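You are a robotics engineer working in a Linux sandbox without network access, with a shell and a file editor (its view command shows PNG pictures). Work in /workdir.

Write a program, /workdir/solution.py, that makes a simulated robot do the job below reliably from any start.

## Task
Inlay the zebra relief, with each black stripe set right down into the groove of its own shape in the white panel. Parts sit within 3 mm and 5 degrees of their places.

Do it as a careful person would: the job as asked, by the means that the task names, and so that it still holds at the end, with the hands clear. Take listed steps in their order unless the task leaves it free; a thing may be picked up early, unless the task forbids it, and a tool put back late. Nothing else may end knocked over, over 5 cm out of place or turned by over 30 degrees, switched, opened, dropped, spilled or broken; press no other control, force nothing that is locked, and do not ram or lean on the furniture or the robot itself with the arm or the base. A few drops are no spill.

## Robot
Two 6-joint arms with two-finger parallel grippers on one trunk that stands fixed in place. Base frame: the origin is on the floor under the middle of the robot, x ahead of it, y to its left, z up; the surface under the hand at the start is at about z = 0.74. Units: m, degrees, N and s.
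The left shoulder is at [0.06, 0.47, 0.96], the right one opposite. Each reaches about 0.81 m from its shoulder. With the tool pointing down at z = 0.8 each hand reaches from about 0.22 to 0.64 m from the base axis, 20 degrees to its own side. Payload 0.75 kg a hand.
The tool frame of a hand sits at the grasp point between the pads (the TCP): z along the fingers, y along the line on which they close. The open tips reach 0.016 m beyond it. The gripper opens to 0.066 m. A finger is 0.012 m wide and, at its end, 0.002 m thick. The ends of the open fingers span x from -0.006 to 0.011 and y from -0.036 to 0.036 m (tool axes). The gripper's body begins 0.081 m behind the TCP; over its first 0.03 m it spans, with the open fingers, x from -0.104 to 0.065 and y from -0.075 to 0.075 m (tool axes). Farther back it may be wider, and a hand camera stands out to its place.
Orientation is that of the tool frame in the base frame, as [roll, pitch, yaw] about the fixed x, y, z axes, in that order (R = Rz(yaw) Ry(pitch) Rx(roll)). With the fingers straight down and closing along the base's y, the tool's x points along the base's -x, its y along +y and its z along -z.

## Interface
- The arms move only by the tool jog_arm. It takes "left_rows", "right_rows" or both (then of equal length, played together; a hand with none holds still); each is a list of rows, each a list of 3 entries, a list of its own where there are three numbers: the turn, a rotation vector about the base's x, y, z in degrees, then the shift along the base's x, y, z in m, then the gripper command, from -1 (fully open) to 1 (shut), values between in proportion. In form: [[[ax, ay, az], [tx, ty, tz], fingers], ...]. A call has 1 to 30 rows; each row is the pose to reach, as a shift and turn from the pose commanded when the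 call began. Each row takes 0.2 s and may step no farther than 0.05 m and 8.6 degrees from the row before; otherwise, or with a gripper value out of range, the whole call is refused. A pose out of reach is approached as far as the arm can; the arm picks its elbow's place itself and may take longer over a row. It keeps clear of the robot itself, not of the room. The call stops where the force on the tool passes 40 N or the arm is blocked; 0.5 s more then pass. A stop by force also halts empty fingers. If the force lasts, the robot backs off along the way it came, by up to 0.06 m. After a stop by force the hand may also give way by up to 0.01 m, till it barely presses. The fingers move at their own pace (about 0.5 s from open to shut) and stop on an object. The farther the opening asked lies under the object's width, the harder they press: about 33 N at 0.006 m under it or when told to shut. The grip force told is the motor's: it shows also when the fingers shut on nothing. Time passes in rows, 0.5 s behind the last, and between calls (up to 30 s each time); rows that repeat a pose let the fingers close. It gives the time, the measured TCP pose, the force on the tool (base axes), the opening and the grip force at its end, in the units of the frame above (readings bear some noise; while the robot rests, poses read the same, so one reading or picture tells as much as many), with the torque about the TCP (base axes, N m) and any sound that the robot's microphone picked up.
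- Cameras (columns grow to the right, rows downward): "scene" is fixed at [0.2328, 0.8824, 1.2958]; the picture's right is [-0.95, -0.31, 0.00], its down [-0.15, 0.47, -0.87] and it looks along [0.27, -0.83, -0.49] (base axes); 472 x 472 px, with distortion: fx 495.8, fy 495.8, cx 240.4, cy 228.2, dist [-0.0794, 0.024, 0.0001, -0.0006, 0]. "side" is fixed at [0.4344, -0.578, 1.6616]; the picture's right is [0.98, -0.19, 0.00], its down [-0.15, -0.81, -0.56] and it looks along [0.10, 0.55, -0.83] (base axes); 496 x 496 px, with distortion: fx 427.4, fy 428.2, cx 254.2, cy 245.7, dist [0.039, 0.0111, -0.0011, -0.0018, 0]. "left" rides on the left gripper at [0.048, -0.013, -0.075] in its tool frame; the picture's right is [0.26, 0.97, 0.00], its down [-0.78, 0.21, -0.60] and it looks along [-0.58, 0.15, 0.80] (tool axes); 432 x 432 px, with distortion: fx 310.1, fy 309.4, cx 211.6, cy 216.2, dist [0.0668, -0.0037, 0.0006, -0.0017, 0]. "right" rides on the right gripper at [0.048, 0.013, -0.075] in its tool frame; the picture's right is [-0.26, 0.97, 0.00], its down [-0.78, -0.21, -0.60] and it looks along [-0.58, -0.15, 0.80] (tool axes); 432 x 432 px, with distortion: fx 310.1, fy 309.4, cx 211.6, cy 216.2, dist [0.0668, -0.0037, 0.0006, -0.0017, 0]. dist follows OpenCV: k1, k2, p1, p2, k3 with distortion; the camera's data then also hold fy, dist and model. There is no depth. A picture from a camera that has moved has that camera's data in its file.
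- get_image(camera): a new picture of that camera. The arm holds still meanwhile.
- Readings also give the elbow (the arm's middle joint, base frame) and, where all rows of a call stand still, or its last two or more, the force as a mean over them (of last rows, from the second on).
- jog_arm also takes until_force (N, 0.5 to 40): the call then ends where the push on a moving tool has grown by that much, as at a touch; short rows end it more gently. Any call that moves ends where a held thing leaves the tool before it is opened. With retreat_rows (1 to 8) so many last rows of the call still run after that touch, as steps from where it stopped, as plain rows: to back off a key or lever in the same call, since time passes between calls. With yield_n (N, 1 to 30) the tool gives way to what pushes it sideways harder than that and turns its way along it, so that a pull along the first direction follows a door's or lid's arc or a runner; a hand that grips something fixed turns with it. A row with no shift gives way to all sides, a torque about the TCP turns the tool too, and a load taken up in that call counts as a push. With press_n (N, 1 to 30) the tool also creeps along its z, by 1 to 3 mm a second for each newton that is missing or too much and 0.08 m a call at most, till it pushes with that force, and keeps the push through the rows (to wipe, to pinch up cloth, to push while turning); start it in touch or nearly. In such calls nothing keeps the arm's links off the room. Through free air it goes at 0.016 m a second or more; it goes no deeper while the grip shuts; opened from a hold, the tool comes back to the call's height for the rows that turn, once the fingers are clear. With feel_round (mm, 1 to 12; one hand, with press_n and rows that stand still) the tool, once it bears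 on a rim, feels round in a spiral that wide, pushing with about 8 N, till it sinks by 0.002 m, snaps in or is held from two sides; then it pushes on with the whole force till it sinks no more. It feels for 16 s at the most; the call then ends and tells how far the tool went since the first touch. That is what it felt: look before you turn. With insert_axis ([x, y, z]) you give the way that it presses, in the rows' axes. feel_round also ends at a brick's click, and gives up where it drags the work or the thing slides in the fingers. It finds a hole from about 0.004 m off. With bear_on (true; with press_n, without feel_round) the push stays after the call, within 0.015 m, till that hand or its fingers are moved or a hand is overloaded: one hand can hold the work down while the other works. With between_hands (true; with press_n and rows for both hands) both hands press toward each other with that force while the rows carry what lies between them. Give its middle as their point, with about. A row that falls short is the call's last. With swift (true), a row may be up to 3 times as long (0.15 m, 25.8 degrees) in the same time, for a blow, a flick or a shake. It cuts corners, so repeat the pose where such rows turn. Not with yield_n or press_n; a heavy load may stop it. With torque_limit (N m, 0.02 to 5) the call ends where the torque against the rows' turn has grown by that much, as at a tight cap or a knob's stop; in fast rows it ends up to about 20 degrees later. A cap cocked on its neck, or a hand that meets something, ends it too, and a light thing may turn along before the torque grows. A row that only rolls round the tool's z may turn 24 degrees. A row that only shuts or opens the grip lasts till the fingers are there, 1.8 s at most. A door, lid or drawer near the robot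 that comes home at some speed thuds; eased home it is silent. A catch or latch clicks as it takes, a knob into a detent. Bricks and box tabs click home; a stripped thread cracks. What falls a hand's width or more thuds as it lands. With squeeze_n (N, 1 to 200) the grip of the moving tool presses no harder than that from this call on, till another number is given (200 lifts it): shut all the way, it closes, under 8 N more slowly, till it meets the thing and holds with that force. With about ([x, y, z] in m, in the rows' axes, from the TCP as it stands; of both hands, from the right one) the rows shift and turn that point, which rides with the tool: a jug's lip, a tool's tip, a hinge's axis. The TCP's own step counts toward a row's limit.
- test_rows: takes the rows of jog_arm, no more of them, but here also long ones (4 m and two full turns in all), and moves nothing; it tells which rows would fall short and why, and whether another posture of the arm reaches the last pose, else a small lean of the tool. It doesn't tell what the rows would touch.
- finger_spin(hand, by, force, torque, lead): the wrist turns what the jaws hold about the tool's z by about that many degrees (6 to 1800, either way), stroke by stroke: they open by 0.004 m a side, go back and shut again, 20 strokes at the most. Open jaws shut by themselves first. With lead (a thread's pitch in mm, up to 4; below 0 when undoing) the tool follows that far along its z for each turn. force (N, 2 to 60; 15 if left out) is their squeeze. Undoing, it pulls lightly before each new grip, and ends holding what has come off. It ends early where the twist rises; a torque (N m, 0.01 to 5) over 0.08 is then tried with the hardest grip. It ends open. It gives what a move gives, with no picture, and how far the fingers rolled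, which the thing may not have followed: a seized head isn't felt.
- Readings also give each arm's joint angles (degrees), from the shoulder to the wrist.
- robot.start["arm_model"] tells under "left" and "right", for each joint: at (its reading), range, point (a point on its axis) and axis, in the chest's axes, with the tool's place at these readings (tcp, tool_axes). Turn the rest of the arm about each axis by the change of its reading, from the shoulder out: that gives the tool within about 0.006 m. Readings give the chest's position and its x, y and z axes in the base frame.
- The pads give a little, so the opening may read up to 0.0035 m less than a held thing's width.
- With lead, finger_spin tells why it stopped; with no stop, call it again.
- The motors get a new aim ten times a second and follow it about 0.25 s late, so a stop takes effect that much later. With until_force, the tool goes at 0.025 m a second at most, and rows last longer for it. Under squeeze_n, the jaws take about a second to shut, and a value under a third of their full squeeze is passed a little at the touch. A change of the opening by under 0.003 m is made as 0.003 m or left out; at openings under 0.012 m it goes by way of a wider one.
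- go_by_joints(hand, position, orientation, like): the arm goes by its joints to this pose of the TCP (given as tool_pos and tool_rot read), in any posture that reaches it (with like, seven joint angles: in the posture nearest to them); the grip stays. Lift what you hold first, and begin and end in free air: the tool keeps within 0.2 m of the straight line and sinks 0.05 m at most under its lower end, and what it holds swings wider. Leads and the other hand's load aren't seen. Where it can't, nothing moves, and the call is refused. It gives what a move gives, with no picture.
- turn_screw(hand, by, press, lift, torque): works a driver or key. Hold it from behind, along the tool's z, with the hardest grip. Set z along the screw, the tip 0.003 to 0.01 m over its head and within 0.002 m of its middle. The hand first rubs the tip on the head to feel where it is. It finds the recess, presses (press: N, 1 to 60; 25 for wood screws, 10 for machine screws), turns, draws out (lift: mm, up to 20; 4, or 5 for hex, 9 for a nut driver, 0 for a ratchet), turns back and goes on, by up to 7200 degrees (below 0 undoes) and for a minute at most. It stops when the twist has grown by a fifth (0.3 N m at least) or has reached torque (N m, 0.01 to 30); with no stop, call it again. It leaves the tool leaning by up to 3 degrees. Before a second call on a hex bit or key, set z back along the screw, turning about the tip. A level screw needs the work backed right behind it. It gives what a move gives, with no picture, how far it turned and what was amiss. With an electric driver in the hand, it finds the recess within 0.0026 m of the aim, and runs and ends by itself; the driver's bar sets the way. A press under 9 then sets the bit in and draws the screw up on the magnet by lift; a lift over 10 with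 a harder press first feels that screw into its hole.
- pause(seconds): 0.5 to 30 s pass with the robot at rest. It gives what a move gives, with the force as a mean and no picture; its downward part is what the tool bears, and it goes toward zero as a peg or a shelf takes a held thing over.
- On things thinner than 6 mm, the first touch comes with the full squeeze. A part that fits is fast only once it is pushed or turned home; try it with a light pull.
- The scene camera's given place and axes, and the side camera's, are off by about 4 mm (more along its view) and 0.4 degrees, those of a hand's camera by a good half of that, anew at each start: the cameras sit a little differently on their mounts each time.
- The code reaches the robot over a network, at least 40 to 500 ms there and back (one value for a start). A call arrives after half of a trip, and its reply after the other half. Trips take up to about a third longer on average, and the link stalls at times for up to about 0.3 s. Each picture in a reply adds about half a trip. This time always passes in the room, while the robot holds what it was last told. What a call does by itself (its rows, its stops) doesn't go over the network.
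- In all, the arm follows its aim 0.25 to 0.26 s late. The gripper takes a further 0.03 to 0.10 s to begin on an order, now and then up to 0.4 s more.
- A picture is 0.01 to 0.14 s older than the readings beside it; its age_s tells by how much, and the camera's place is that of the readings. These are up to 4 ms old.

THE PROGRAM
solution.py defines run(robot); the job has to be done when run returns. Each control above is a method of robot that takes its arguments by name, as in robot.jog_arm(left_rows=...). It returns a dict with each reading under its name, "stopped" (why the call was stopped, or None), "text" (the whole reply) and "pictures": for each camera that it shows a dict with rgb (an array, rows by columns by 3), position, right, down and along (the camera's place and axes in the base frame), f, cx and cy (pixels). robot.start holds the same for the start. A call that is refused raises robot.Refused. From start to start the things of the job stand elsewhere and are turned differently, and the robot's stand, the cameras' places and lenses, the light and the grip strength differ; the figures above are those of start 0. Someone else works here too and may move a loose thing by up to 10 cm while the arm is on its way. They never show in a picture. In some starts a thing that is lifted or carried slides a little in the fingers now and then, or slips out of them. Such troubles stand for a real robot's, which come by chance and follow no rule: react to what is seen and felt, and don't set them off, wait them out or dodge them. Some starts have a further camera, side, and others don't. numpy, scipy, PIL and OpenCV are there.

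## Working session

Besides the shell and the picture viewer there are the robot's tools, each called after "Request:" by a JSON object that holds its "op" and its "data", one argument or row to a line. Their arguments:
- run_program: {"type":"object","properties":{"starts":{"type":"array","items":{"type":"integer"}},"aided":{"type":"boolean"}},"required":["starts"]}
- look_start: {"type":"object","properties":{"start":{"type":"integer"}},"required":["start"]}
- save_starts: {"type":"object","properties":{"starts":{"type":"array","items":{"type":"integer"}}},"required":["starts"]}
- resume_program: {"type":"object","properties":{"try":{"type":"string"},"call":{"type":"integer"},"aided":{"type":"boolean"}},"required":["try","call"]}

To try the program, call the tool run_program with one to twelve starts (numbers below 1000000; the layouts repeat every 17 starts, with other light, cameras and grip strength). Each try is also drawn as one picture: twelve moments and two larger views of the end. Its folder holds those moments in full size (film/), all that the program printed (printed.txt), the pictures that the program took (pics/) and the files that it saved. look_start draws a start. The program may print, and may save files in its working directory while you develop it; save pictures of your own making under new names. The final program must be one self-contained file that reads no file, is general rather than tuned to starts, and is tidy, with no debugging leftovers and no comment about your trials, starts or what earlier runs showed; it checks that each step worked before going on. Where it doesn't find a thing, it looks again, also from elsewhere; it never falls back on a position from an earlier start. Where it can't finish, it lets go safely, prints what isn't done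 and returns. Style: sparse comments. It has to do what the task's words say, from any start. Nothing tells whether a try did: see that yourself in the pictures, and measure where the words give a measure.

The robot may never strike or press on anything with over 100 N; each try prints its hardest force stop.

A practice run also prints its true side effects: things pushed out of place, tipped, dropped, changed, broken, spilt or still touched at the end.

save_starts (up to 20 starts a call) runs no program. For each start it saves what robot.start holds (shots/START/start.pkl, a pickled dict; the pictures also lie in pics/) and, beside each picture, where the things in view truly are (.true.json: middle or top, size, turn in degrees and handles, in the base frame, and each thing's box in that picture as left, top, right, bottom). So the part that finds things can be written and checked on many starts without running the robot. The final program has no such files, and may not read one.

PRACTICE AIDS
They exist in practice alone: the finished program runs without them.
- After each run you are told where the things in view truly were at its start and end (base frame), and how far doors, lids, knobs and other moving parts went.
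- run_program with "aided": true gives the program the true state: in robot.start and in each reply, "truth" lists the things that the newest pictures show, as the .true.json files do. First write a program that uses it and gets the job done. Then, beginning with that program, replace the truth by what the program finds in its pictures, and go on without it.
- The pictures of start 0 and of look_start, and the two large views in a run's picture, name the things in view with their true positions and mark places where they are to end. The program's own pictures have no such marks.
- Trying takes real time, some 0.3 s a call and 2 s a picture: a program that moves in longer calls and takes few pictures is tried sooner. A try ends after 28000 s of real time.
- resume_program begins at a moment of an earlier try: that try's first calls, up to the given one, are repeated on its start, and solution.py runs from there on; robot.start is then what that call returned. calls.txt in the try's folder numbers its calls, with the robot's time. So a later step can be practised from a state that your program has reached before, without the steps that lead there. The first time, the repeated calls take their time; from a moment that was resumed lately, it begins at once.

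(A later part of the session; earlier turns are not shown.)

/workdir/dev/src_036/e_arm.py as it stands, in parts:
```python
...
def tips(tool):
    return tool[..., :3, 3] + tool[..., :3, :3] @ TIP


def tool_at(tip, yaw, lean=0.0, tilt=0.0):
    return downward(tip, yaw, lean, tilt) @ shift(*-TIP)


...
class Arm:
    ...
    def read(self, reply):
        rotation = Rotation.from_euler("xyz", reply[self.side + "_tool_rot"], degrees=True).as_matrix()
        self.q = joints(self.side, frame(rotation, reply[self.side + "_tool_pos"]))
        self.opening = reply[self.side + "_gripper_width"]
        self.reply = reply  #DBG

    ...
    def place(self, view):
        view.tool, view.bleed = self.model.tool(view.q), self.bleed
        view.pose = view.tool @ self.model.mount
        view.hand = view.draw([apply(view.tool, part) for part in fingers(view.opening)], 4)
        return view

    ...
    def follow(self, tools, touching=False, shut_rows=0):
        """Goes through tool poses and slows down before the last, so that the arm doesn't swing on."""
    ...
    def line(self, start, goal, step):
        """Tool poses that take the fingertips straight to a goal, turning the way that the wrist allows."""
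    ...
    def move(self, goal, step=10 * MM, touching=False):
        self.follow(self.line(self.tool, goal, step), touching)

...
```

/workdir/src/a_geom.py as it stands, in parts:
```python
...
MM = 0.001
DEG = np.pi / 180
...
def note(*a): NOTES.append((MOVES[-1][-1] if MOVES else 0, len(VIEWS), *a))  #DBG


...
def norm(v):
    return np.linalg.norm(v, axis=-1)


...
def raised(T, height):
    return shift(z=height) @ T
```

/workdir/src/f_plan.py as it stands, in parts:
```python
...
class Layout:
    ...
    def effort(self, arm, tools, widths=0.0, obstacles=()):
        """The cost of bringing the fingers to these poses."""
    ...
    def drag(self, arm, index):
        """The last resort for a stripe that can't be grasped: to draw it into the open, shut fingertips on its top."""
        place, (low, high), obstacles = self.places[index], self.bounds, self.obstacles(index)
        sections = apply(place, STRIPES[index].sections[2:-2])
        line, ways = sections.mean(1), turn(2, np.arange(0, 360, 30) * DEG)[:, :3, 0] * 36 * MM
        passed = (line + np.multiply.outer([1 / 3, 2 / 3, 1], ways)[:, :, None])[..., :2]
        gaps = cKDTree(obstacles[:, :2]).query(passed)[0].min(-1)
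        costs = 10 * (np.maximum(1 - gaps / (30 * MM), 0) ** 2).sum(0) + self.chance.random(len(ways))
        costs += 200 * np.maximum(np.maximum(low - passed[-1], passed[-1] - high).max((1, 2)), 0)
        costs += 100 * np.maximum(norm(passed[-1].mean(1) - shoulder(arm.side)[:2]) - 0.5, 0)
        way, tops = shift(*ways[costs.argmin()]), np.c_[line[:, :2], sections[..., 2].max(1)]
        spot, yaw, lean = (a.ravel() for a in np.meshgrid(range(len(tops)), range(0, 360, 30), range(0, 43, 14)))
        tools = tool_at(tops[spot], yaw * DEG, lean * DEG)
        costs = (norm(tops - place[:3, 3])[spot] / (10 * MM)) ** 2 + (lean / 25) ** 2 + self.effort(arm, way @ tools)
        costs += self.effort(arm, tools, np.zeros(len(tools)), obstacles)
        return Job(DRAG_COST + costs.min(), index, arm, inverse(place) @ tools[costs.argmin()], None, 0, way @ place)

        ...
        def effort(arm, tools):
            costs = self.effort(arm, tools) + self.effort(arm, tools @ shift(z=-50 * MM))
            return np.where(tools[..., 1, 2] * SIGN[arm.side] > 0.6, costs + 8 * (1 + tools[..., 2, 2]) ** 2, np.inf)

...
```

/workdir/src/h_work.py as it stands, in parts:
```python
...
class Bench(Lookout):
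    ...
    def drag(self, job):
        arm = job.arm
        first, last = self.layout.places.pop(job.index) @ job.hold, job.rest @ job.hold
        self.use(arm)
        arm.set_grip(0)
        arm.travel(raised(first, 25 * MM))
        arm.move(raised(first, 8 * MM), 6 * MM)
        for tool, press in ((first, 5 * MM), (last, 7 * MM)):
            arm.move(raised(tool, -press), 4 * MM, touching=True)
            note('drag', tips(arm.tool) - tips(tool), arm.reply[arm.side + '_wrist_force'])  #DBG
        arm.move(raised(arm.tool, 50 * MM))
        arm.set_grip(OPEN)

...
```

Request:
{"op": "run_program", "data": {
  "starts": [153,158]
}}

```text
start 153: the program ran to its end; ended at 661 s after 299 calls; force stops 0; side effects: none; picture: runs/043_start153/film.png
truly, at the start (base frame, m): zebra stripe middle [0.624, 0.298, 0.749], turned -145.0 degrees; zebra stripe middle [0.484, 0.285, 0.749], turned 12.0 degrees; zebra stripe middle [0.569, -0.213, 0.749], turned -11.0 degrees; zebra stripe middle [0.555, 0.407, 0.749], turned -41.0 degrees; zebra stripe middle [0.336, -0.221, 0.749], turned -133.0 degrees; zebra stripe middle [0.494, -0.322, 0.749], turned 113.0 degrees; zebra stripe middle [0.721, -0.372, 0.749], turned -32.0 degrees; zebra stripe middle [0.351, 0.18, 0.749], turned 79.0 degrees; zebra stripe middle [0.354, 0.364, 0.749], turned -129.0 degrees; zebra stripe middle [0.453, 0.421, 0.749], turned 96.0 degrees; zebra stripe middle [0.505, -0.177, 0.749], turned -65.0 degrees; zebra stripe middle [0.673, -0.16, 0.749], turned -84.0 degrees; zebra stripe middle [0.397, -0.375, 0.749], turned -165.0 degrees; flower heart middle [0.362, -0.585, 0.747], turned -90.0 degrees; long frame rail middle [0.361, -0.785, 0.749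], turned -90.0 degrees; long frame rail middle [0.419, -0.785, 0.749], turned -90.0 degrees
truly, at the end (base frame, m): zebra stripe middle [0.428, 0.279, 0.749], turned -85.0 degrees; zebra stripe middle [0.484, 0.285, 0.749], turned 12.0 degrees; zebra stripe middle [0.569, -0.213, 0.749], turned -11.0 degrees; zebra stripe middle [0.564, 0.403, 0.749], turned -40.0 degrees; zebra stripe middle [0.372, -0.265, 0.749], turned -133.0 degrees; zebra stripe middle [0.494, -0.322, 0.749], turned 113.0 degrees; zebra stripe middle [0.721, -0.372, 0.749], turned -32.0 degrees; zebra stripe middle [0.349, 0.25, 0.749], turned 0.0 degrees; zebra stripe middle [0.346, 0.335, 0.749], turned -128.0 degrees; zebra stripe middle [0.46, 0.419, 0.749], turned 96.0 degrees; zebra stripe middle [0.491, -0.175, 0.749], turned -151.0 degrees; zebra stripe middle [0.677, -0.158, 0.749], turned -84.0 degrees; zebra stripe middle [0.41, -0.371, 0.749], turned -166.0 degrees; flower heart middle [0.362, -0.505, 0.747], turned -90.0 degrees; small petal ring middle [0.432, -0.5, 0.744], turned -90.0 degrees; flower heart middle [0.362, -0.585, 0.747], turned -90.0 degrees
, -0.6])]
11 right 108.3 from [ 0.68 -0.16] tilt 0 lean [60. 42. -0.] wanted [-36.   0.] got [0.76 0.52] tilt 0 [(array([4.57, 1.31, 4.55]), [-18.6, -6.8, 10.4]), (array([ 2.3 , -0.13, -4.24]), [20.4, 6.3, -10.1])]
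11 right 108.4 from [ 0.68 -0.16] tilt 0 lean [60. 42.  0.] wanted [-31.18 -18.  ] got [3.85 1.29] tilt 0 [(array([3.33, 1.33, 2.49]), [-21.0, -8.0, 9.2]), (array([-1.18,  0.12, -7.97]), [20.8, 6.6, -9.1])]
9 left 103.4 from [0.46 0.42] tilt 0 lean [ 0.  0. -0.] wanted [  0. -36.] got [  1.59 -33.21] tilt 0 [(array([ 2.82, -0.18,  0.16]), [-6.7, -0.1, 14.9]), (array([4.63, 3.16, 0.29]), [-11.7, 7.3, 12.9])]
9 left 103.4 from [0.46 0.39] tilt 0 lean [0. 0. 0.] wanted [ 0. 36.] got [ 5.64 30.93] tilt 0 [(array([0.29, 0.2 , 0.16]), [0.6, 0.6, 15.9]), (array([ 5.71, -6.31,  0.21]), [-0.1, -6.0, 13.2])]
12 right 103.4 from [ 0.41 -0.37] tilt 0 lean [-0.  0.  0.] wanted [-18.    31.18] got [-9.99 29.02] tilt 0 [(array([ 1.13,  0.53, -0.46]), [-12.0, -5.5, 17.8]), (array([ 8.37, -2.59, -0.24]), [5.9, -5.1, 19.3])]
12 right 103.4 from [ 0.4  -0.34] tilt 0 lean [0. 0. 0.] wanted [ 18.   -31.18] got [ 23.31 -25.39] tilt 0 [(array([ 1.03,  0.5 , -0.26]), [-3.6, 0.3, 18.4]), (array([ 5.23,  5.93, -0.35]), [-11.9, 1.2, 13.0])]
4 right 104.9 from [ 0.34 -0.21] tilt 0 lean [ 0.  0. -0.] wanted [  0. -36.] got [  3.71 -31.26] tilt 0 [(array([ 1.79,  1.67, -0.36]), [-10.2, -10.2, 13.3]), (array([ 4.63,  5.21, -0.32]), [7.4, 11.7, 3.3])]
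4 right 104.9 from [ 0.34 -0.24] tilt 0 lean [-0.  0.  0.] wanted [ 31.18 -18.  ] got [ 32.21 -13.  ] tilt 0 [(array([ 1.38,  1.9 , -0.36]), [-1.8, -1.2, 19.3]), (array([ 1.32,  6.13, -0.44]), [-11.4, -2.4, 13.1])]
0 left 103.6 from [0.63 0.3 ] tilt 0 lean [-30.  14.   0.] wanted [-31.18  18.  ] got [1.83 1.64] tilt 89 [(array([ 2.83, -1.04,  0.72]), [3.4, -0.2, 15.9]), (array([ -3.08,  -0.38, -15.79]), [19.9, -5.2, -6.6])]
0 left 101.9 from [0.63 0.3 ] tilt 89 lean [ 0. 14. -0.] wanted [-31.18  18.  ] got [ 4.75 -1.86] tilt 90 [(array([ 0.72, -3.82,  1.16]), [-17.5, 4.6, 9.7]), (array([-1.83,  0.08, -8.25]), [19.1, -6.5, -7.5])]
3 left 104.1 from [0.55 0.42] tilt 0 lean [-0.  0. -0.] wanted [-18.   -31.18] got [ -9.32 -26.61] tilt 0 [(array([ 0.58, -0.58, -0.1 ]), [-11.1, 0.3, 13.6]), (array([4.84, 0.42, 0.21]), [18.4, -0.6, 0.0])]
3 left 104.1 from [0.54 0.39] tilt 0 lean [0. 0. 0.] wanted [18.   31.18] got [19.19 22.09] tilt 0 [(array([1.09, 0.24, 0.26]), [-7.7, 3.3, 13.7]), (array([ 3.37, -5.3 ,  0.14]), [-17.8, -2.0, 9.9])]

start 158: the program ran to its end; ended at 621 s after 283 calls; force stops 0; side effects: none; picture: runs/043_start158/film.png
truly, at the start (base frame, m): zebra stripe middle [0.613, 0.261, 0.749], turned 9.0 degrees; zebra stripe middle [0.486, 0.297, 0.749], turned 17.0 degrees; zebra stripe middle [0.548, -0.221, 0.749], turned -10.0 degrees; zebra stripe middle [0.542, 0.425, 0.749], turned -133.0 degrees; zebra stripe middle [0.361, -0.24, 0.749], turned -125.0 degrees; zebra stripe middle [0.445, -0.387, 0.749], turned -134.0 degrees; zebra stripe middle [0.629, -0.318, 0.749], turned 72.0 degrees; zebra stripe middle [0.442, 0.299, 0.749], turned 77.0 degrees; zebra stripe middle [0.347, 0.33, 0.749], turned -50.0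 degrees; zebra stripe middle [0.445, 0.401, 0.749], turned 85.0 degrees; zebra stripe middle [0.366, -0.09, 0.749], turned -96.0 degrees; zebra stripe middle [0.644, -0.199, 0.749], turned -132.0 degrees; zebra stripe middle [0.462, -0.244, 0.749], turned 92.0 degrees; grooved panel middle [0.542, 0.055, 0.751], turned -90.0 degrees
truly, at the end (base frame, m): zebra stripe middle [0.614, 0.262, 0.749], turned 10.0 degrees; zebra stripe middle [0.508, 0.331, 0.749], turned 17.0 degrees; zebra stripe middle [0.548, -0.221, 0.749], turned -10.0 degrees; zebra stripe middle [0.542, 0.425, 0.749], turned -133.0 degrees; zebra stripe middle [0.361, -0.24, 0.749], turned -125.0 degrees; zebra stripe middle [0.509, -0.372, 0.749], turned -134.0 degrees; zebra stripe middle [0.421, -0.328, 0.749], turned -57.0 degrees; zebra stripe middle [0.442, 0.299, 0.749], turned 77.0 degrees; zebra stripe middle [0.381, 0.291, 0.749], turned -49.0 degrees; zebra stripe middle [0.459, 0.397, 0.749], turned 86.0 degrees; zebra stripe middle [0.404, 0.413, 0.749], turned 119.0 degrees; zebra stripe middle [0.656, -0.195, 0.749], turned -133.0 degrees; zebra stripe middle [0.462, -0.244, 0.749], turned 92.0 degrees; flower heart middle [0.362, -0.505, 0.747], turned -90.0 degrees; small petal ring middle [0.432, -0.5, 0.744], turned -90.0 degrees; grooved panel middle [0.417, 0.055, 0.751], turned -88.0 degrees
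]), [-15.9, 5.4, 15.2])]
5 right 103.6 from [ 0.45 -0.38] tilt 0 lean [0. 0. 0.] wanted [36.  0.] got [35.39  1.76] tilt 0 [(array([-0.55,  0.44, -0.21]), [-11.9, -2.7, 16.8]), (array([ 2.86,  2.11, -0.16]), [-15.6, -2.5, 12.7])]
5 right 103.6 from [ 0.48 -0.38] tilt 0 lean [-0.  0.  0.] wanted [31.18 18.  ] got [27.44 13.76] tilt 0 [(array([ 1.94,  0.34, -0.31]), [2.3, -0.2, 13.4]), (array([ 3.21, -0.51, -0.46]), [-15.5, -5.3, 9.6])]
0 left 104.0 from [0.61 0.26] tilt 0 lean [-30.  14.   0.] wanted [-31.18  18.  ] got [-0.33  1.56] tilt 0 [(array([ 0.88, -0.1 ,  0.97]), [-18.1, 6.2, 10.3]), (array([ 0.49, -0.2 , -7.62]), [21.3, -8.5, -6.7])]
0 left 104.0 from [0.61 0.27] tilt 0 lean [-30.  14.   0.] wanted [-31.18  18.  ] got [ 0.72 -0.07] tilt 0 [(array([ 1.39, -0.81,  1.33]), [-16.8, 6.2, 11.3]), (array([ 0.4 , -1.63, -7.07]), [21.0, -7.7, -7.1])]
10 left 103.2 from [0.38 0.38] tilt 0 lean [0. 0. 0.] wanted [36.  0.] got [38.26 -0.55] tilt 0 [(array([ 2.42, -0.87, -0.33]), [-16.3, 2.2, 21.2]), (array([ 0.55, -0.97, -0.3 ]), [-15.6, 1.3, 18.4])]
10 left 103.2 from [0.42 0.38] tilt 0 lean [-0.  0.  0.] wanted [-18.    31.18] got [-12.23  27.47] tilt 0 [(array([-0.12,  0.18, -0.26]), [-10.0, 2.6, 15.7]), (array([ 4.64, -3.47, -0.33]), [13.3, -5.8, 2.9])]
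6 right 103.6 from [ 0.63 -0.31] tilt 0 lean [30. 14.  0.] wanted [-36.   0.] got [4.02 0.82] tilt 0 [(array([2.24, 0.3 , 0.73]), [-3.7, -0.7, 11.5]), (array([ 0.79, -0.35, -7.43]), [20.1, 5.2, -5.9])]
6 right 103.7 from [ 0.64 -0.31] tilt 0 lean [30. 14.  0.] wanted [-36.   0.] got [-3.62 -0.05] tilt 93 [(array([0.42, 1.68, 0.04]), [-18.4, -4.7, 8.7]), (array([-0.86, -0.72, -8.18]), [20.9, 5.0, -6.5])]
8 left 103.3 from [0.35 0.32] tilt 0 lean [-0.  0.  0.] wanted [  0. -36.] got [  2.53 -35.05] tilt 0 [(array([ 0.9 , -1.29, -0.09]), [0.6, 0.2, 19.5]), (array([ 4.01, -0.63, -0.11]), [-10.4, 11.2, 16.7])]
8 left 103.3 from [0.35 0.29] tilt 0 lean [0. 0. 0.] wanted [36.  0.] got [31.04 -3.26] tilt 0 [(array([ 1.03, -0.83, -0.18]), [3.6, -0.5, 20.7]), (array([-1.34, -3.66, -0.16]), [-15.4, 5.0, 13.4])]
1 left 104.3 from [0.49 0.3 ] tilt 0 lean [-0.  0.  0.] wanted [31.18 18.  ] got [31.25 14.72] tilt 0 [(array([ 1.17, -0.22, -0.11]), [-0.2, 1.3, 13.5]), (array([ 1.95, -3.4 , -0.16]), [-19.2, 3.8, 10.5])]
1 left 104.3 from [0.53 0.31] tilt 0 lean [-0.  0.  0.] wanted [-18.    31.18] got [-9.28 18.9 ] tilt 0 [(array([ 2.02, -0.08, -0.3 ]), [1.5, 0.3, 12.4]), (array([ 4.43, -4.04, -0.37]), [18.0, -6.0, -2.4])]
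```

```bash
cd /workdir; python - <<'E'
p='src/h_work.py'; s=open(p).read()
s=s.replace("""        for tool, press in ((first, 5 * MM), (last, 7 * MM)):
            arm.move(raised(tool, -press), 4 * MM, touching=True)
            note('drag', tips(arm.tool) - tips(tool), arm.reply[arm.side + '_wrist_force'])  #DBG
""","""        arm.move(raised(first, -3 * MM), 4 * MM, touching=True)
        note('drag', tips(arm.tool) - tips(first), arm.reply[arm.side + '_wrist_force'])  #DBG
        arm.follow(raised(arm.line(first, last, 4 * MM), -7 * MM), touching=True)
        note('drag', tips(arm.tool) - tips(last), arm.reply[arm.side + '_wrist_force'])  #DBG
""")
open(p,'w').write(s)
E
grep -n "def raised" -A4 src/a_geom.py; python build.py debug dev/x12.py
```

```text
103:def raised(T, height):
104-    return shift(z=height) @ T
1761 lines
```

Request:
{"op": "run_program", "data": {
  "starts": [153,158]
}}

```text
start 153: the program ran to its end; ended at 612 s after 277 calls; force stops 0; side effects: none; picture: runs/044_start153/film.png
truly, at the start (base frame, m): zebra stripe middle [0.624, 0.298, 0.749], turned -145.0 degrees; zebra stripe middle [0.484, 0.285, 0.749], turned 12.0 degrees; zebra stripe middle [0.569, -0.213, 0.749], turned -11.0 degrees; zebra stripe middle [0.555, 0.407, 0.749], turned -41.0 degrees; zebra stripe middle [0.336, -0.221, 0.749], turned -133.0 degrees; zebra stripe middle [0.494, -0.322, 0.749], turned 113.0 degrees; zebra stripe middle [0.721, -0.372, 0.749], turned -32.0 degrees; zebra stripe middle [0.351, 0.18, 0.749], turned 79.0 degrees; zebra stripe middle [0.354, 0.364, 0.749], turned -129.0 degrees; zebra stripe middle [0.453, 0.421, 0.749], turned 96.0 degrees; zebra stripe middle [0.505, -0.177, 0.749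], turned -65.0 degrees; zebra stripe middle [0.673, -0.16, 0.749], turned -84.0 degrees; zebra stripe middle [0.397, -0.375, 0.749], turned -165.0 degrees; flower heart middle [0.362, -0.585, 0.747], turned -90.0 degrees; long frame rail middle [0.361, -0.785, 0.749], turned -90.0 degrees; long frame rail middle [0.419, -0.785, 0.749], turned -90.0 degrees
truly, at the end (base frame, m): zebra stripe middle [0.429, 0.279, 0.749], turned -88.0 degrees; zebra stripe middle [0.484, 0.285, 0.749], turned 12.0 degrees; zebra stripe middle [0.569, -0.213, 0.749], turned -11.0 degrees; zebra stripe middle [0.544, 0.399, 0.749], turned -40.0 degrees; zebra stripe middle [0.339, -0.214, 0.749], turned -133.0 degrees; zebra stripe middle [0.494, -0.322, 0.749], turned 113.0 degrees; zebra stripe middle [0.721, -0.372, 0.749], turned -32.0 degrees; zebra stripe middle [0.348, 0.249, 0.749], turned 0.0 degrees; zebra stripe middle [0.361, 0.396, 0.749], turned -129.0 degrees; zebra stripe middle [0.464, 0.418, 0.749], turned 96.0 degrees; zebra stripe middle [0.459, -0.202, 0.749], turned -58.0 degrees; zebra stripe middle [0.674, -0.16, 0.749], turned -84.0 degrees; zebra stripe middle [0.408, -0.373, 0.749], turned -166.0 degrees; flower heart middle [0.362, -0.505, 0.747], turned -90.0 degrees; small petal ring middle [0.432, -0.5, 0.744], turned -90.0 degrees; flower heart middle [0.362, -0.585, 0.747], turned -90.0 degrees
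-0.06]), [15.0, 8.3, -2.2])]
11 right 108.3 from [ 0.68 -0.16] tilt 0 lean [60. 42.  0.] wanted [-31.18 -18.  ] got [ 0.37 -0.48] tilt 0 [(array([3.8 , 1.39, 4.09]), [-20.3, -7.2, 9.2]), (array([ 1.86,  0.98, -5.9 ]), [21.4, 6.7, -8.8])]
11 right 108.3 from [ 0.68 -0.16] tilt 0 lean [60. 42.  0.] wanted [-31.18 -18.  ] got [0.29 0.45] tilt 0 [(array([3.53, 0.03, 3.69]), [3.8, 0.3, 5.4]), (array([ 2.63,  1.04, -1.92]), [20.7, 6.8, -9.2])]
9 left 103.4 from [0.46 0.42] tilt 0 lean [ 0.  0. -0.] wanted [ 31.18 -18.  ] got [ 33.46 -18.5 ] tilt 0 [(array([1.47, 0.58, 0.26]), [2.2, 1.9, 13.4]), (array([3.2 , 0.58, 0.09]), [-15.4, 3.7, 12.6])]
9 left 103.4 from [0.5  0.41] tilt 0 lean [0. 0. 0.] wanted [-31.18  18.  ] got [-22.79  15.4 ] tilt 0 [(array([0.43, 0.03, 0.45]), [-4.0, 1.2, 12.5]), (array([ 6.55, -2.42,  0.41]), [14.7, -3.6, 1.0])]
12 right 103.4 from [ 0.41 -0.37] tilt 0 lean [-0.  0.  0.] wanted [ 0. 36.] got [ 4.88 33.42] tilt 0 [(array([ 1.96,  0.81, -0.18]), [0.4, 1.7, 15.3]), (array([ 6.06, -1.89, -0.32]), [-10.3, -8.8, 16.2])]
12 right 103.4 from [ 0.41 -0.33] tilt 0 lean [-0.  0.  0.] wanted [  0. -36.] got [  6.38 -31.62] tilt 0 [(array([ 0.61, -0.75, -0.3 ]), [-6.0, -3.5, 13.3]), (array([ 5.97,  4.08, -0.09]), [11.5, 6.6, 2.4])]
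4 right 105.0 from [ 0.34 -0.21] tilt 0 lean [0. 0. 0.] wanted [ 31.18 -18.  ] got [ 31.29 -12.72] tilt 0 [(array([ 0.73,  0.89, -0.28]), [-9.6, -9.4, 11.9]), (array([ 0.43,  6.34, -0.43]), [-12.7, -4.6, 15.0])]
4 right 104.9 from [ 0.37 -0.22] tilt 0 lean [0. 0. 0.] wanted [-31.18  18.  ] got [-28.23  19.71] tilt 0 [(array([ 0.43,  1.23, -0.39]), [1.5, 2.5, 11.6]), (array([ 3.75,  2.8 , -0.27]), [10.7, 7.3, 1.0])]
0 left 103.6 from [0.63 0.3 ] tilt 0 lean [-30.  14.  -0.] wanted [-36.   0.] got [ 1.26 -2.04] tilt 58 [(array([ 2.3 , -0.36,  1.3 ]), [-3.3, 1.9, 9.9]), (array([-0.55, -0.21, -7.8 ]), [20.7, -5.5, -6.8])]
0 left 102.8 from [0.63 0.3 ] tilt 58 lean [ 0. 14. -0.] wanted [-31.18  18.  ] got [0.25 9.63] tilt 86 [(array([ 0.17, -4.37,  1.24]), [-1.1, -1.2, 8.3]), (array([ 1.12, -0.33, -7.76]), [18.9, -7.3, -8.9])]
3 left 104.1 from [0.55 0.42] tilt 0 lean [ 0.  0. -0.] wanted [  0. -36.] got [  3.72 -34.87] tilt 0 [(array([0.  , 0.29, 0.22]), [-14.1, 2.6, 9.0]), (array([3.9 , 2.59, 0.42]), [-16.3, 5.2, 8.0])]
3 left 104.1 from [0.55 0.38] tilt 0 lean [0. 0. 0.] wanted [-18.    31.18] got [-14.45  26.64] tilt 0 [(array([1.54, 0.8 , 0.34]), [-16.7, 3.7, 11.0]), (array([ 5.12, -3.98,  0.64]), [16.8, -4.9, 0.6])]

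start 158: the program ran to its end; ended at 630 s after 286 calls; force stops 0; side effects: none; picture: runs/044_start158/film.png
truly, at the start (base frame, m): zebra stripe middle [0.613, 0.261, 0.749], turned 9.0 degrees; zebra stripe middle [0.486, 0.297, 0.749], turned 17.0 degrees; zebra stripe middle [0.548, -0.221, 0.749], turned -10.0 degrees; zebra stripe middle [0.542, 0.425, 0.749], turned -133.0 degrees; zebra stripe middle [0.361, -0.24, 0.749], turned -125.0 degrees; zebra stripe middle [0.445, -0.387, 0.749], turned -134.0 degrees; zebra stripe middle [0.629, -0.318, 0.749], turned 72.0 degrees; zebra stripe middle [0.442, 0.299, 0.749], turned 77.0 degrees; zebra stripe middle [0.347, 0.33, 0.749], turned -50.0 degrees; zebra stripe middle [0.445, 0.401, 0.749], turned 85.0 degrees; zebra stripe middle [0.366, -0.09, 0.749], turned -96.0 degrees; zebra stripe middle [0.644, -0.199, 0.749], turned -132.0 degrees; zebra stripe middle [0.462, -0.244, 0.749], turned 92.0 degrees; grooved panel middle [0.542, 0.055, 0.751], turned -90.0 degrees
truly, at the end (base frame, m): zebra stripe middle [0.602, 0.271, 0.749], turned 9.0 degrees; zebra stripe middle [0.509, 0.299, 0.749], turned 17.0 degrees; zebra stripe middle [0.548, -0.221, 0.749], turned -10.0 degrees; zebra stripe middle [0.542, 0.425, 0.749], turned -133.0 degrees; zebra stripe middle [0.361, -0.24, 0.749], turned -125.0 degrees; zebra stripe middle [0.519, -0.37, 0.749], turned -134.0 degrees; zebra stripe middle [0.441, -0.351, 0.749], turned -59.0 degrees; zebra stripe middle [0.442, 0.299, 0.749], turned 77.0 degrees; zebra stripe middle [0.385, 0.29, 0.749], turned -50.0 degrees; zebra stripe middle [0.442, 0.39, 0.749], turned 85.0 degrees; zebra stripe middle [0.39, 0.383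, 0.749], turned 120.0 degrees; zebra stripe middle [0.639, -0.203, 0.749], turned -133.0 degrees; zebra stripe middle [0.462, -0.244, 0.749], turned 92.0 degrees; flower heart middle [0.362, -0.505, 0.747], turned -90.0 degrees; grooved panel middle [0.416, 0.056, 0.751], turned -87.0 degrees; small petal ring middle [0.432, -0.5, 0.744], turned -90.0 degrees
8]), [-15.5, 5.9, 16.3])]
5 right 103.6 from [ 0.45 -0.38] tilt 0 lean [0. 0. 0.] wanted [36.  0.] got [39.75  0.57] tilt 0 [(array([ 1.43,  0.77, -0.35]), [-12.9, -2.1, 11.9]), (array([ 2.89,  1.05, -0.29]), [-16.0, -1.7, 12.4])]
5 right 103.6 from [ 0.49 -0.38] tilt 0 lean [-0.  0.  0.] wanted [31.18 18.  ] got [33.43 17.08] tilt 0 [(array([ 0.68,  0.39, -0.38]), [2.0, 0.9, 11.5]), (array([ 2.42, -0.88, -0.37]), [-15.9, -5.6, 10.2])]
0 left 104.0 from [0.61 0.26] tilt 0 lean [-30.  14.  -0.] wanted [-31.18  18.  ] got [-0.75  3.7 ] tilt 0 [(array([ 3.34, -1.63,  1.19]), [2.5, -1.6, 7.9]), (array([ 4.09, -0.76, -5.57]), [21.6, -7.6, -7.0])]
0 left 103.9 from [0.61 0.27] tilt 0 lean [-30.  14.   0.] wanted [-31.18  18.  ] got [-10.63   6.56] tilt 0 [(array([1.79, 0.33, 1.23]), [-11.5, 5.0, 8.2]), (array([-0.22,  0.1 , -7.95]), [21.3, -7.2, -7.2])]
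10 left 103.2 from [0.38 0.38] tilt 0 lean [0. 0. 0.] wanted [-31.18  18.  ] got [-23.61  16.03] tilt 0 [(array([-0.87, -0.57, -0.58]), [-12.1, 1.9, 12.4]), (array([ 7.06, -3.58, -0.88]), [14.1, -5.1, 3.5])]
10 left 103.2 from [0.36 0.4 ] tilt 0 lean [0. 0. 0.] wanted [ 31.18 -18.  ] got [ 35.4  -19.42] tilt 0 [(array([-0.8 ,  0.98, -0.9 ]), [-8.6, 2.2, 16.2]), (array([ 3.07, -0.28, -0.71]), [-15.5, 5.6, 18.2])]
6 right 103.6 from [ 0.63 -0.31] tilt 0 lean [30. 14.  0.] wanted [-36.   0.] got [0.14 0.92] tilt 92 [(array([ 0.89, -0.7 ,  0.34]), [-19.8, -5.3, 7.9]), (array([-1.75,  0.05, -9.34]), [21.3, 5.3, -6.4])]
6 right 102.4 from [ 0.63 -0.31] tilt 92 lean [ 0. 14.  0.] wanted [-36.   0.] got [5.35 1.88] tilt 97 [(array([ 0.16,  1.12, -0.8 ]), [-18.0, -5.2, 7.7]), (array([ 0.62,  0.47, -8.04]), [20.4, 6.4, -7.3])]
8 left 103.3 from [0.35 0.32] tilt 0 lean [0. 0. 0.] wanted [  0. -36.] got [  1.92 -36.54] tilt 0 [(array([-0.17, -0.11, -1.06]), [6.5, -0.9, 16.3]), (array([ 4.  , -0.2 , -0.47]), [-9.7, 10.2, 16.4])]
8 left 103.3 from [0.35 0.29] tilt 0 lean [-0.  0.  0.] wanted [36.  0.] got [34.79 -2.64] tilt 0 [(array([-0.19, -0.38, -0.76]), [2.5, -0.9, 15.9]), (array([-1.34, -3.36, -0.71]), [-14.4, 4.8, 12.6])]
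1 left 104.3 from [0.49 0.3 ] tilt 0 lean [-0.  0. -0.] wanted [ 0. 36.] got [ 3.27 31.2 ] tilt 0 [(array([ 1.67, -0.84, -0.5 ]), [0.3, -0.5, 9.0]), (array([ 3.84, -3.83, -0.86]), [17.0, -6.9, -1.9])]
1 left 104.3 from [0.5  0.33] tilt 0 lean [0. 0. 0.] wanted [ 18.   -31.18] got [ 20.41 -29.19] tilt 0 [(array([ 1.37, -0.18, -0.38]), [-4.7, 0.7, 7.9]), (array([ 3.4 ,  1.91, -0.63]), [-16.9, 8.3, 9.6])]
```

```bash
cd /workdir; python - <<'E'
p='src/f_plan.py'; s=open(p).read()
old=s[s.index("        spot, yaw, lean = (a.ravel()"):s.index("        costs += self.effort(arm, tools, np.zeros(len(tools)), obstacles)")]
new="""        spot, yaw = (column.ravel() for column in np.meshgrid(range(len(tops)), range(0, 360, 30)))
        tools = tool_at(tops[spot], yaw * DEG)
        costs = (norm(tops - place[:3, 3])[spot] / (10 * MM)) ** 2 + self.effort(arm, way @ tools)
"""
s=s.replace(old,new); open(p,'w').write(s)
E
sed -n '/def drag/,/def best_rest/p' src/f_plan.py; cat src/g_eyes.py
```

```text
    def drag(self, arm, index):
        """The last resort for a stripe that can't be grasped: to draw it into the open, shut fingertips on its top."""
        place, (low, high), obstacles = self.places[index], self.bounds, self.obstacles(index)
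        sections = apply(place, STRIPES[index].sections[2:-2])
        line, ways = sections.mean(1), turn(2, np.arange(0, 360, 30) * DEG)[:, :3, 0] * 36 * MM
        passed = (line + np.multiply.outer([1 / 3, 2 / 3, 1], ways)[:, :, None])[..., :2]
        gaps = cKDTree(obstacles[:, :2]).query(passed)[0].min(-1)
        costs = 10 * (np.maximum(1 - gaps / (30 * MM), 0) ** 2).sum(0) + self.chance.random(len(ways))
        costs += 200 * np.maximum(np.maximum(low - passed[-1], passed[-1] - high).max((1, 2)), 0)
        costs += 100 * np.maximum(norm(passed[-1].mean(1) - shoulder(arm.side)[:2]) - 0.5, 0)
        way, tops = shift(*ways[costs.argmin()]), np.c_[line[:, :2], sections[..., 2].max(1)]
        spot, yaw = (column.ravel() for column in np.meshgrid(range(len(tops)), range(0, 360, 30)))
        tools = tool_at(tops[spot], yaw * DEG)
        costs = (norm(tops - place[:3, 3])[spot] / (10 * MM)) ** 2 + self.effort(arm, way @ tools)
        costs += self.effort(arm, tools, np.zeros(len(tools)), obstacles)
        return Job(DRAG_COST + costs.min(), index, arm, inverse(place) @ tools[costs.argmin()], None, 0, way @ place)

    def best_rest(self, arm, index, hold, rests, costs):


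# ---------------------------------------------------------------- looking

# Ways for the left arm to look, mirrored for the right one: distance, yaw, lean and tilt; x, y, distance, yaw, lean.
PANEL_LOOKS = [(0.33, -50, -15, 0), (0.22, 70, -15, 12), (0.22, -10, -10, -12), (0.20, -45, 25, 0),
               (0.25, -100, -20, 10), (0.25, -140, -5, 0)]
TABLE_LOOKS = [(0.25, 0.20, 0.33, -75, -30), (0.20, 0.36, 0.36, -75, -20), (0.34, 0.47, 0.33, -105, -20),
               (0.75, 0.46, 0.36, -90, -25), (0.62, 0.37, 0.36, -90, -20), (0.56, 0.30, 0.36, -90, -30)]
ALL_ROUND = np.arange(-180, 180, 4) * DEG
EVERY_STRIPE = frozenset(range(len(STRIPES)))


class Lookout:
    """Keeps the layout up to date from the cameras."""

    def __init__(self, robot):
        self.robot, self.arms = robot, [Arm(robot, side) for side in SIGN]
        self.layout = None

    def use(self, arm):
        for other in self.arms:
            if other is not arm:
                other.park()

    def look_from(self, arm, tool):
        self.use(arm)
        arm.travel(tool)
        return arm.look()

    def panel_views(self, arm, panel):
        s = -SIGN[arm.side]
        for distance, yaw, lean, tilt in PANEL_LOOKS:
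            point = panel[:3, 3] + [-0.03, 0.04 * s, 0]
            yield self.look_from(arm, arm.watch(point, distance, s * yaw * DEG, lean * DEG, s * tilt * DEG))

    def table_views(self, arm):
        s = -SIGN[arm.side]
        for x, y, distance, yaw, lean in TABLE_LOOKS:
            yield self.look_from(arm, arm.watch(np.array([x, s * y, TABLE]), distance, s * yaw * DEG, lean * DEG))

    def first_sight(self):
        """The panel's pose from a fixed camera or, failing that, from a hand's."""
        def views():
            for camera in ("scene", "side"):
                if camera in self.robot.start["pictures"]:
                    yield View(self.robot.get_image(camera=camera)["pictures"][camera])
            for arm in self.arms:
                yield from self.table_views(arm)

        for view in views():
            fit = find_panel(view, ALL_ROUND)
            if fit.good:
                return level(fit.pose, PANEL_TOP)
        raise Trouble("the panel isn't to be seen")

    def calibrate(self, arm, panel):
        """Learns an arm's errors from views of the panel and the table around it; returns these views."""
        views, sightings, swells = [], [], []
        arm.model.adopt(np.zeros(18))
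        for view in self.panel_views(arm, panel):
            views.append(view)
            fit = track_panel(view, panel)
            if not fit.good:
                fit = find_panel(view, heading(panel) + np.arange(-9, 10, 3) * DEG)
            if fit.good:
                sightings.append(sighting(view, fit))
                swells.append(fit.swell + BLEED - view.bleed)
                arm.model.learn(sightings, panel)
        if len(sightings) < 4:
            raise Trouble(f"the {arm.side} hand's camera doesn't find the panel")
        arm.bleed = BLEED - 1.4 * np.median(swells)
        for view in self.table_views(arm):
            views.append(view)
            fit = track_panel(view, panel)
            if fit.good:
                sightings.append(sighting(view, fit))
        misses = arm.model.learn(sightings, panel)
        note('cal', arm.side, len(sightings), misses, arm.model.values, arm.bleed)  #DBG
        if misses > 50 or norm(arm.model.values[9:12]) > 45 * MM:
            raise Trouble("the panel didn't stay in its place")
        return [arm.place(view) for view in views]

    def begin(self):
        panel = self.first_sight()
        for arm in self.arms:
            arm.fence = np.array([panel[0, 3] + PANEL_HALF[0] + 0.01, panel[1, 3], TABLE])
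        views = [view for arm in self.arms for view in self.calibrate(arm, panel)]
        self.layout = Layout(panel)
        self.recognise(views)
        outlines = self.layout.obstacles()[:, :2]
        self.layout.bounds = outlines.min(0), outlines.max(0)

    def recognise(self, views):
        """Finds all the stripes that stand on the table; returns a plan of the black that is left."""
        layout = self.layout
        plan = Plan(views, layout.panel)
        layout.places = identify(views, plan, EVERY_STRIPE - set(layout.inlaid))
        note('found', {k: (round(QUALITY[k][0], 2), T) for k, T in layout.places.items()})  #DBG
        plan.claim(layout.poses())
        return plan

    def survey(self):
        """Looks over the whole table again, and closely at what may be a missing stripe."""
        layout, views = self.layout, []
        for arm in self.arms:
            views += [self.find_panel(arm), *self.table_views(arm)]
        plan, (low, high) = self.recognise(views), layout.bounds
        for index in EVERY_STRIPE - set(layout.poses()):
            points = [guess[:3, 3] for guess in any_guesses(plan, index)]
            points = [point for point in points if ((low - 0.1 < point[:2]) & (point[:2] < high + 0.1)).all()]
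            for _ in range(3):
                if points and index not in layout.places:
                    self.search(min(self.arms, key=lambda arm: norm(shoulder(arm.side) - points[0])), index, points[0])
                    points = [point for point in points if norm(point - points[0]) > 0.1]

    def search(self, arm, index, point):
        """Looks for a stripe around a point from three sides, and from nearer unless it plainly stands."""
        layout = self.layout
        point, known, hints = np.r_[point[:2], TABLE], layout.poses(index), []
        for distance in (0.3, 0.2, 0.2):
            views = [self.look_from(arm, arm.vantage(point, distance, self.bearing(arm, point) + np.array(yaws) * DEG))
                     for yaws in ((-90, -60), (-15, 15), (60, 90))]
            plan = Plan(views, layout.panel, point[:2] - 0.2, point[:2] + 0.2)
            plan.claim(known)
            hidden = [view.hiding(known, 1) for view in views]
            fit = fit_fallen(index, views, hints + any_guesses(plan, index), hidden, layout.panel)
            if fit is None:
                break
            if fit.good and standing(index, fit.pose):
                layout.places[index] = level(fit.pose, TABLE)
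                break
            if fit.good:
                layout.places[index] = fit.pose
            if hints and norm(fit.pose[:3, 3] - point) < 30 * MM:
                break
            point, hints = fit.pose[:3, 3], [fit.pose]

    def bearing(self, arm, point):
        return np.arctan2(*(point - shoulder(arm.side))[1::-1])

    def find_panel(self, arm):
        """Finds the panel anew; returns the view that shows it."""
        layout = self.layout
        how = Panel(layout.inlaid), spread(0.5, 5, 20, 2)
        for view in self.panel_views(arm, layout.panel):
            fit = track_panel(view, layout.panel, *how)
            if not fit.good:
                fit = find_panel(view, heading(layout.panel) + np.arange(-60, 61, 4) * DEG, *how)
            note('find_panel', fit.count, fit.share, fit.pose)  #DBG
            if fit.good:
                layout.move_panel(fit.pose)
                return view
        raise Trouble("the panel isn't to be seen")

    def track(self, views, index, held=None):
        """The panel's pose as near views show it, with one stripe held or about its groove; None if it has moved."""
        layout = self.layout
        hidden = [view.hiding({**layout.places, index: layout.seat(index) if held is None else view.tool @ held}, 4)
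                  for view in views]
        model = Panel(layout.inlaid, index if held is None else None)
        seat = shift(*STRIPES[index].centre)  #DBG
        for reaches in ([4, 3, 2, 1, 0.6], [9, 9, 7, 5, 3, 2, 1, 0.6]):
            fit = Fit(model, views, layout.panel, spread(0.4, 2, 4, 1.5), np.array(reaches) * MM, hidden)
            note('track', index, fit.count, fit.share, untwist(inverse(layout.panel @ seat) @ fit.pose @ seat))  #DBG
            if fit.count > 25 and fit.share > 0.7:
                layout.move_panel(fit.pose)
                return fit.pose
        return None

    def in_hand(self, view, index, held):
        """The pose of the held stripe in the tool's frame; it may have slid or turned in the fingers."""
        pivot = flat(*tips(view.tool)[:2], attitude(view.tool)[0], 0)
        hidden = [view.hiding(self.layout.poses(index), 1)]
        guess, reaches = inverse(pivot) @ view.tool @ held, np.array([3, 2, 1.5, 1, 0.7, 0.5]) * MM

        def merit(fit):
            slip = inverse(pivot) @ fit.pose @ inverse(guess)
            return fit.quality - 0.008 * norm(slip[:2, 3]) / MM - 0.004 * abs(heading(slip)) / DEG

        starts = [flat(slide * MM, 0, yaw * DEG, 0) for slide, yaw in product(range(-8, 9, 4), range(-12, 13, 4))]
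        fit = max((Fit(STRIPES[index], [view], pivot @ start @ guess, spread(1.5, 3, 2, 0.5), reaches, hidden)
                   for start in starts), key=merit)
        note('in_hand', index, fit.count, fit.share, fit.quality, 0, untwist(inverse(pivot @ guess) @ fit.pose), pivot @ guess, fit.pose)  #DBG
        return inverse(view.tool) @ fit.pose if fit.share > 0.55 else held

    def judge(self, views, index, panel):
        """Fits a stripe about its groove; if it sits right down, it counts as inlaid."""
        layout = self.layout
        hidden = [view.hiding(layout.poses(index), 1) for view in views]
        fit = fit_seated(index, views, panel @ STRIPES[index].seat, hidden)
        note('seat', index, fit.count, fit.share, fit.quality, fit.off[:, 2].max(), fit.off[:, 2].min(), norm(fit.off[:, :2]).max())  #DBG
        if fit.good:
            layout.inlaid[index] = inverse(panel) @ fit.pose
        return fit

    def check_seat(self, arm, index, yaw):
        """Looks at a stripe in its groove from two sides."""
        layout = self.layout
        layout.inlaid.pop(index, None)
        for _ in range(2):
            views = [self.look_from(arm, arm.vantage(layout.seat(index)[:3, 3], 0.17, yaw + np.array(turns) * DEG))
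                     for turns in ([-15, 15], [-140, -110, -80, 80, 110, 140])]
            panel = self.track(views, index)
            if panel is None:
                self.find_panel(arm)
                continue
            fit = self.judge(views, index, panel)
            if fit.good:
                return
            if fit.share > 0.82:
                layout.places[index] = fit.pose
            break
        raise Trouble(f"stripe {index} doesn't sit in its groove")

    def doubtful(self):
        """The inlaid stripes that views of the whole panel don't show right down in their grooves."""
        layout, arm, views = self.layout, self.arms[0], []
        self.find_panel(arm)
        for view in self.panel_views(arm, layout.panel):
            fit = track_panel(view, layout.panel, Panel(layout.inlaid), spread(0.5, 2, 4, 2))
            if fit.good:
                view.pose = layout.panel @ inverse(fit.pose) @ view.pose
                views.append(view)
        return [index for index in sorted(layout.inlaid) if not (views and self.judge(views, index, layout.panel).good)]
```

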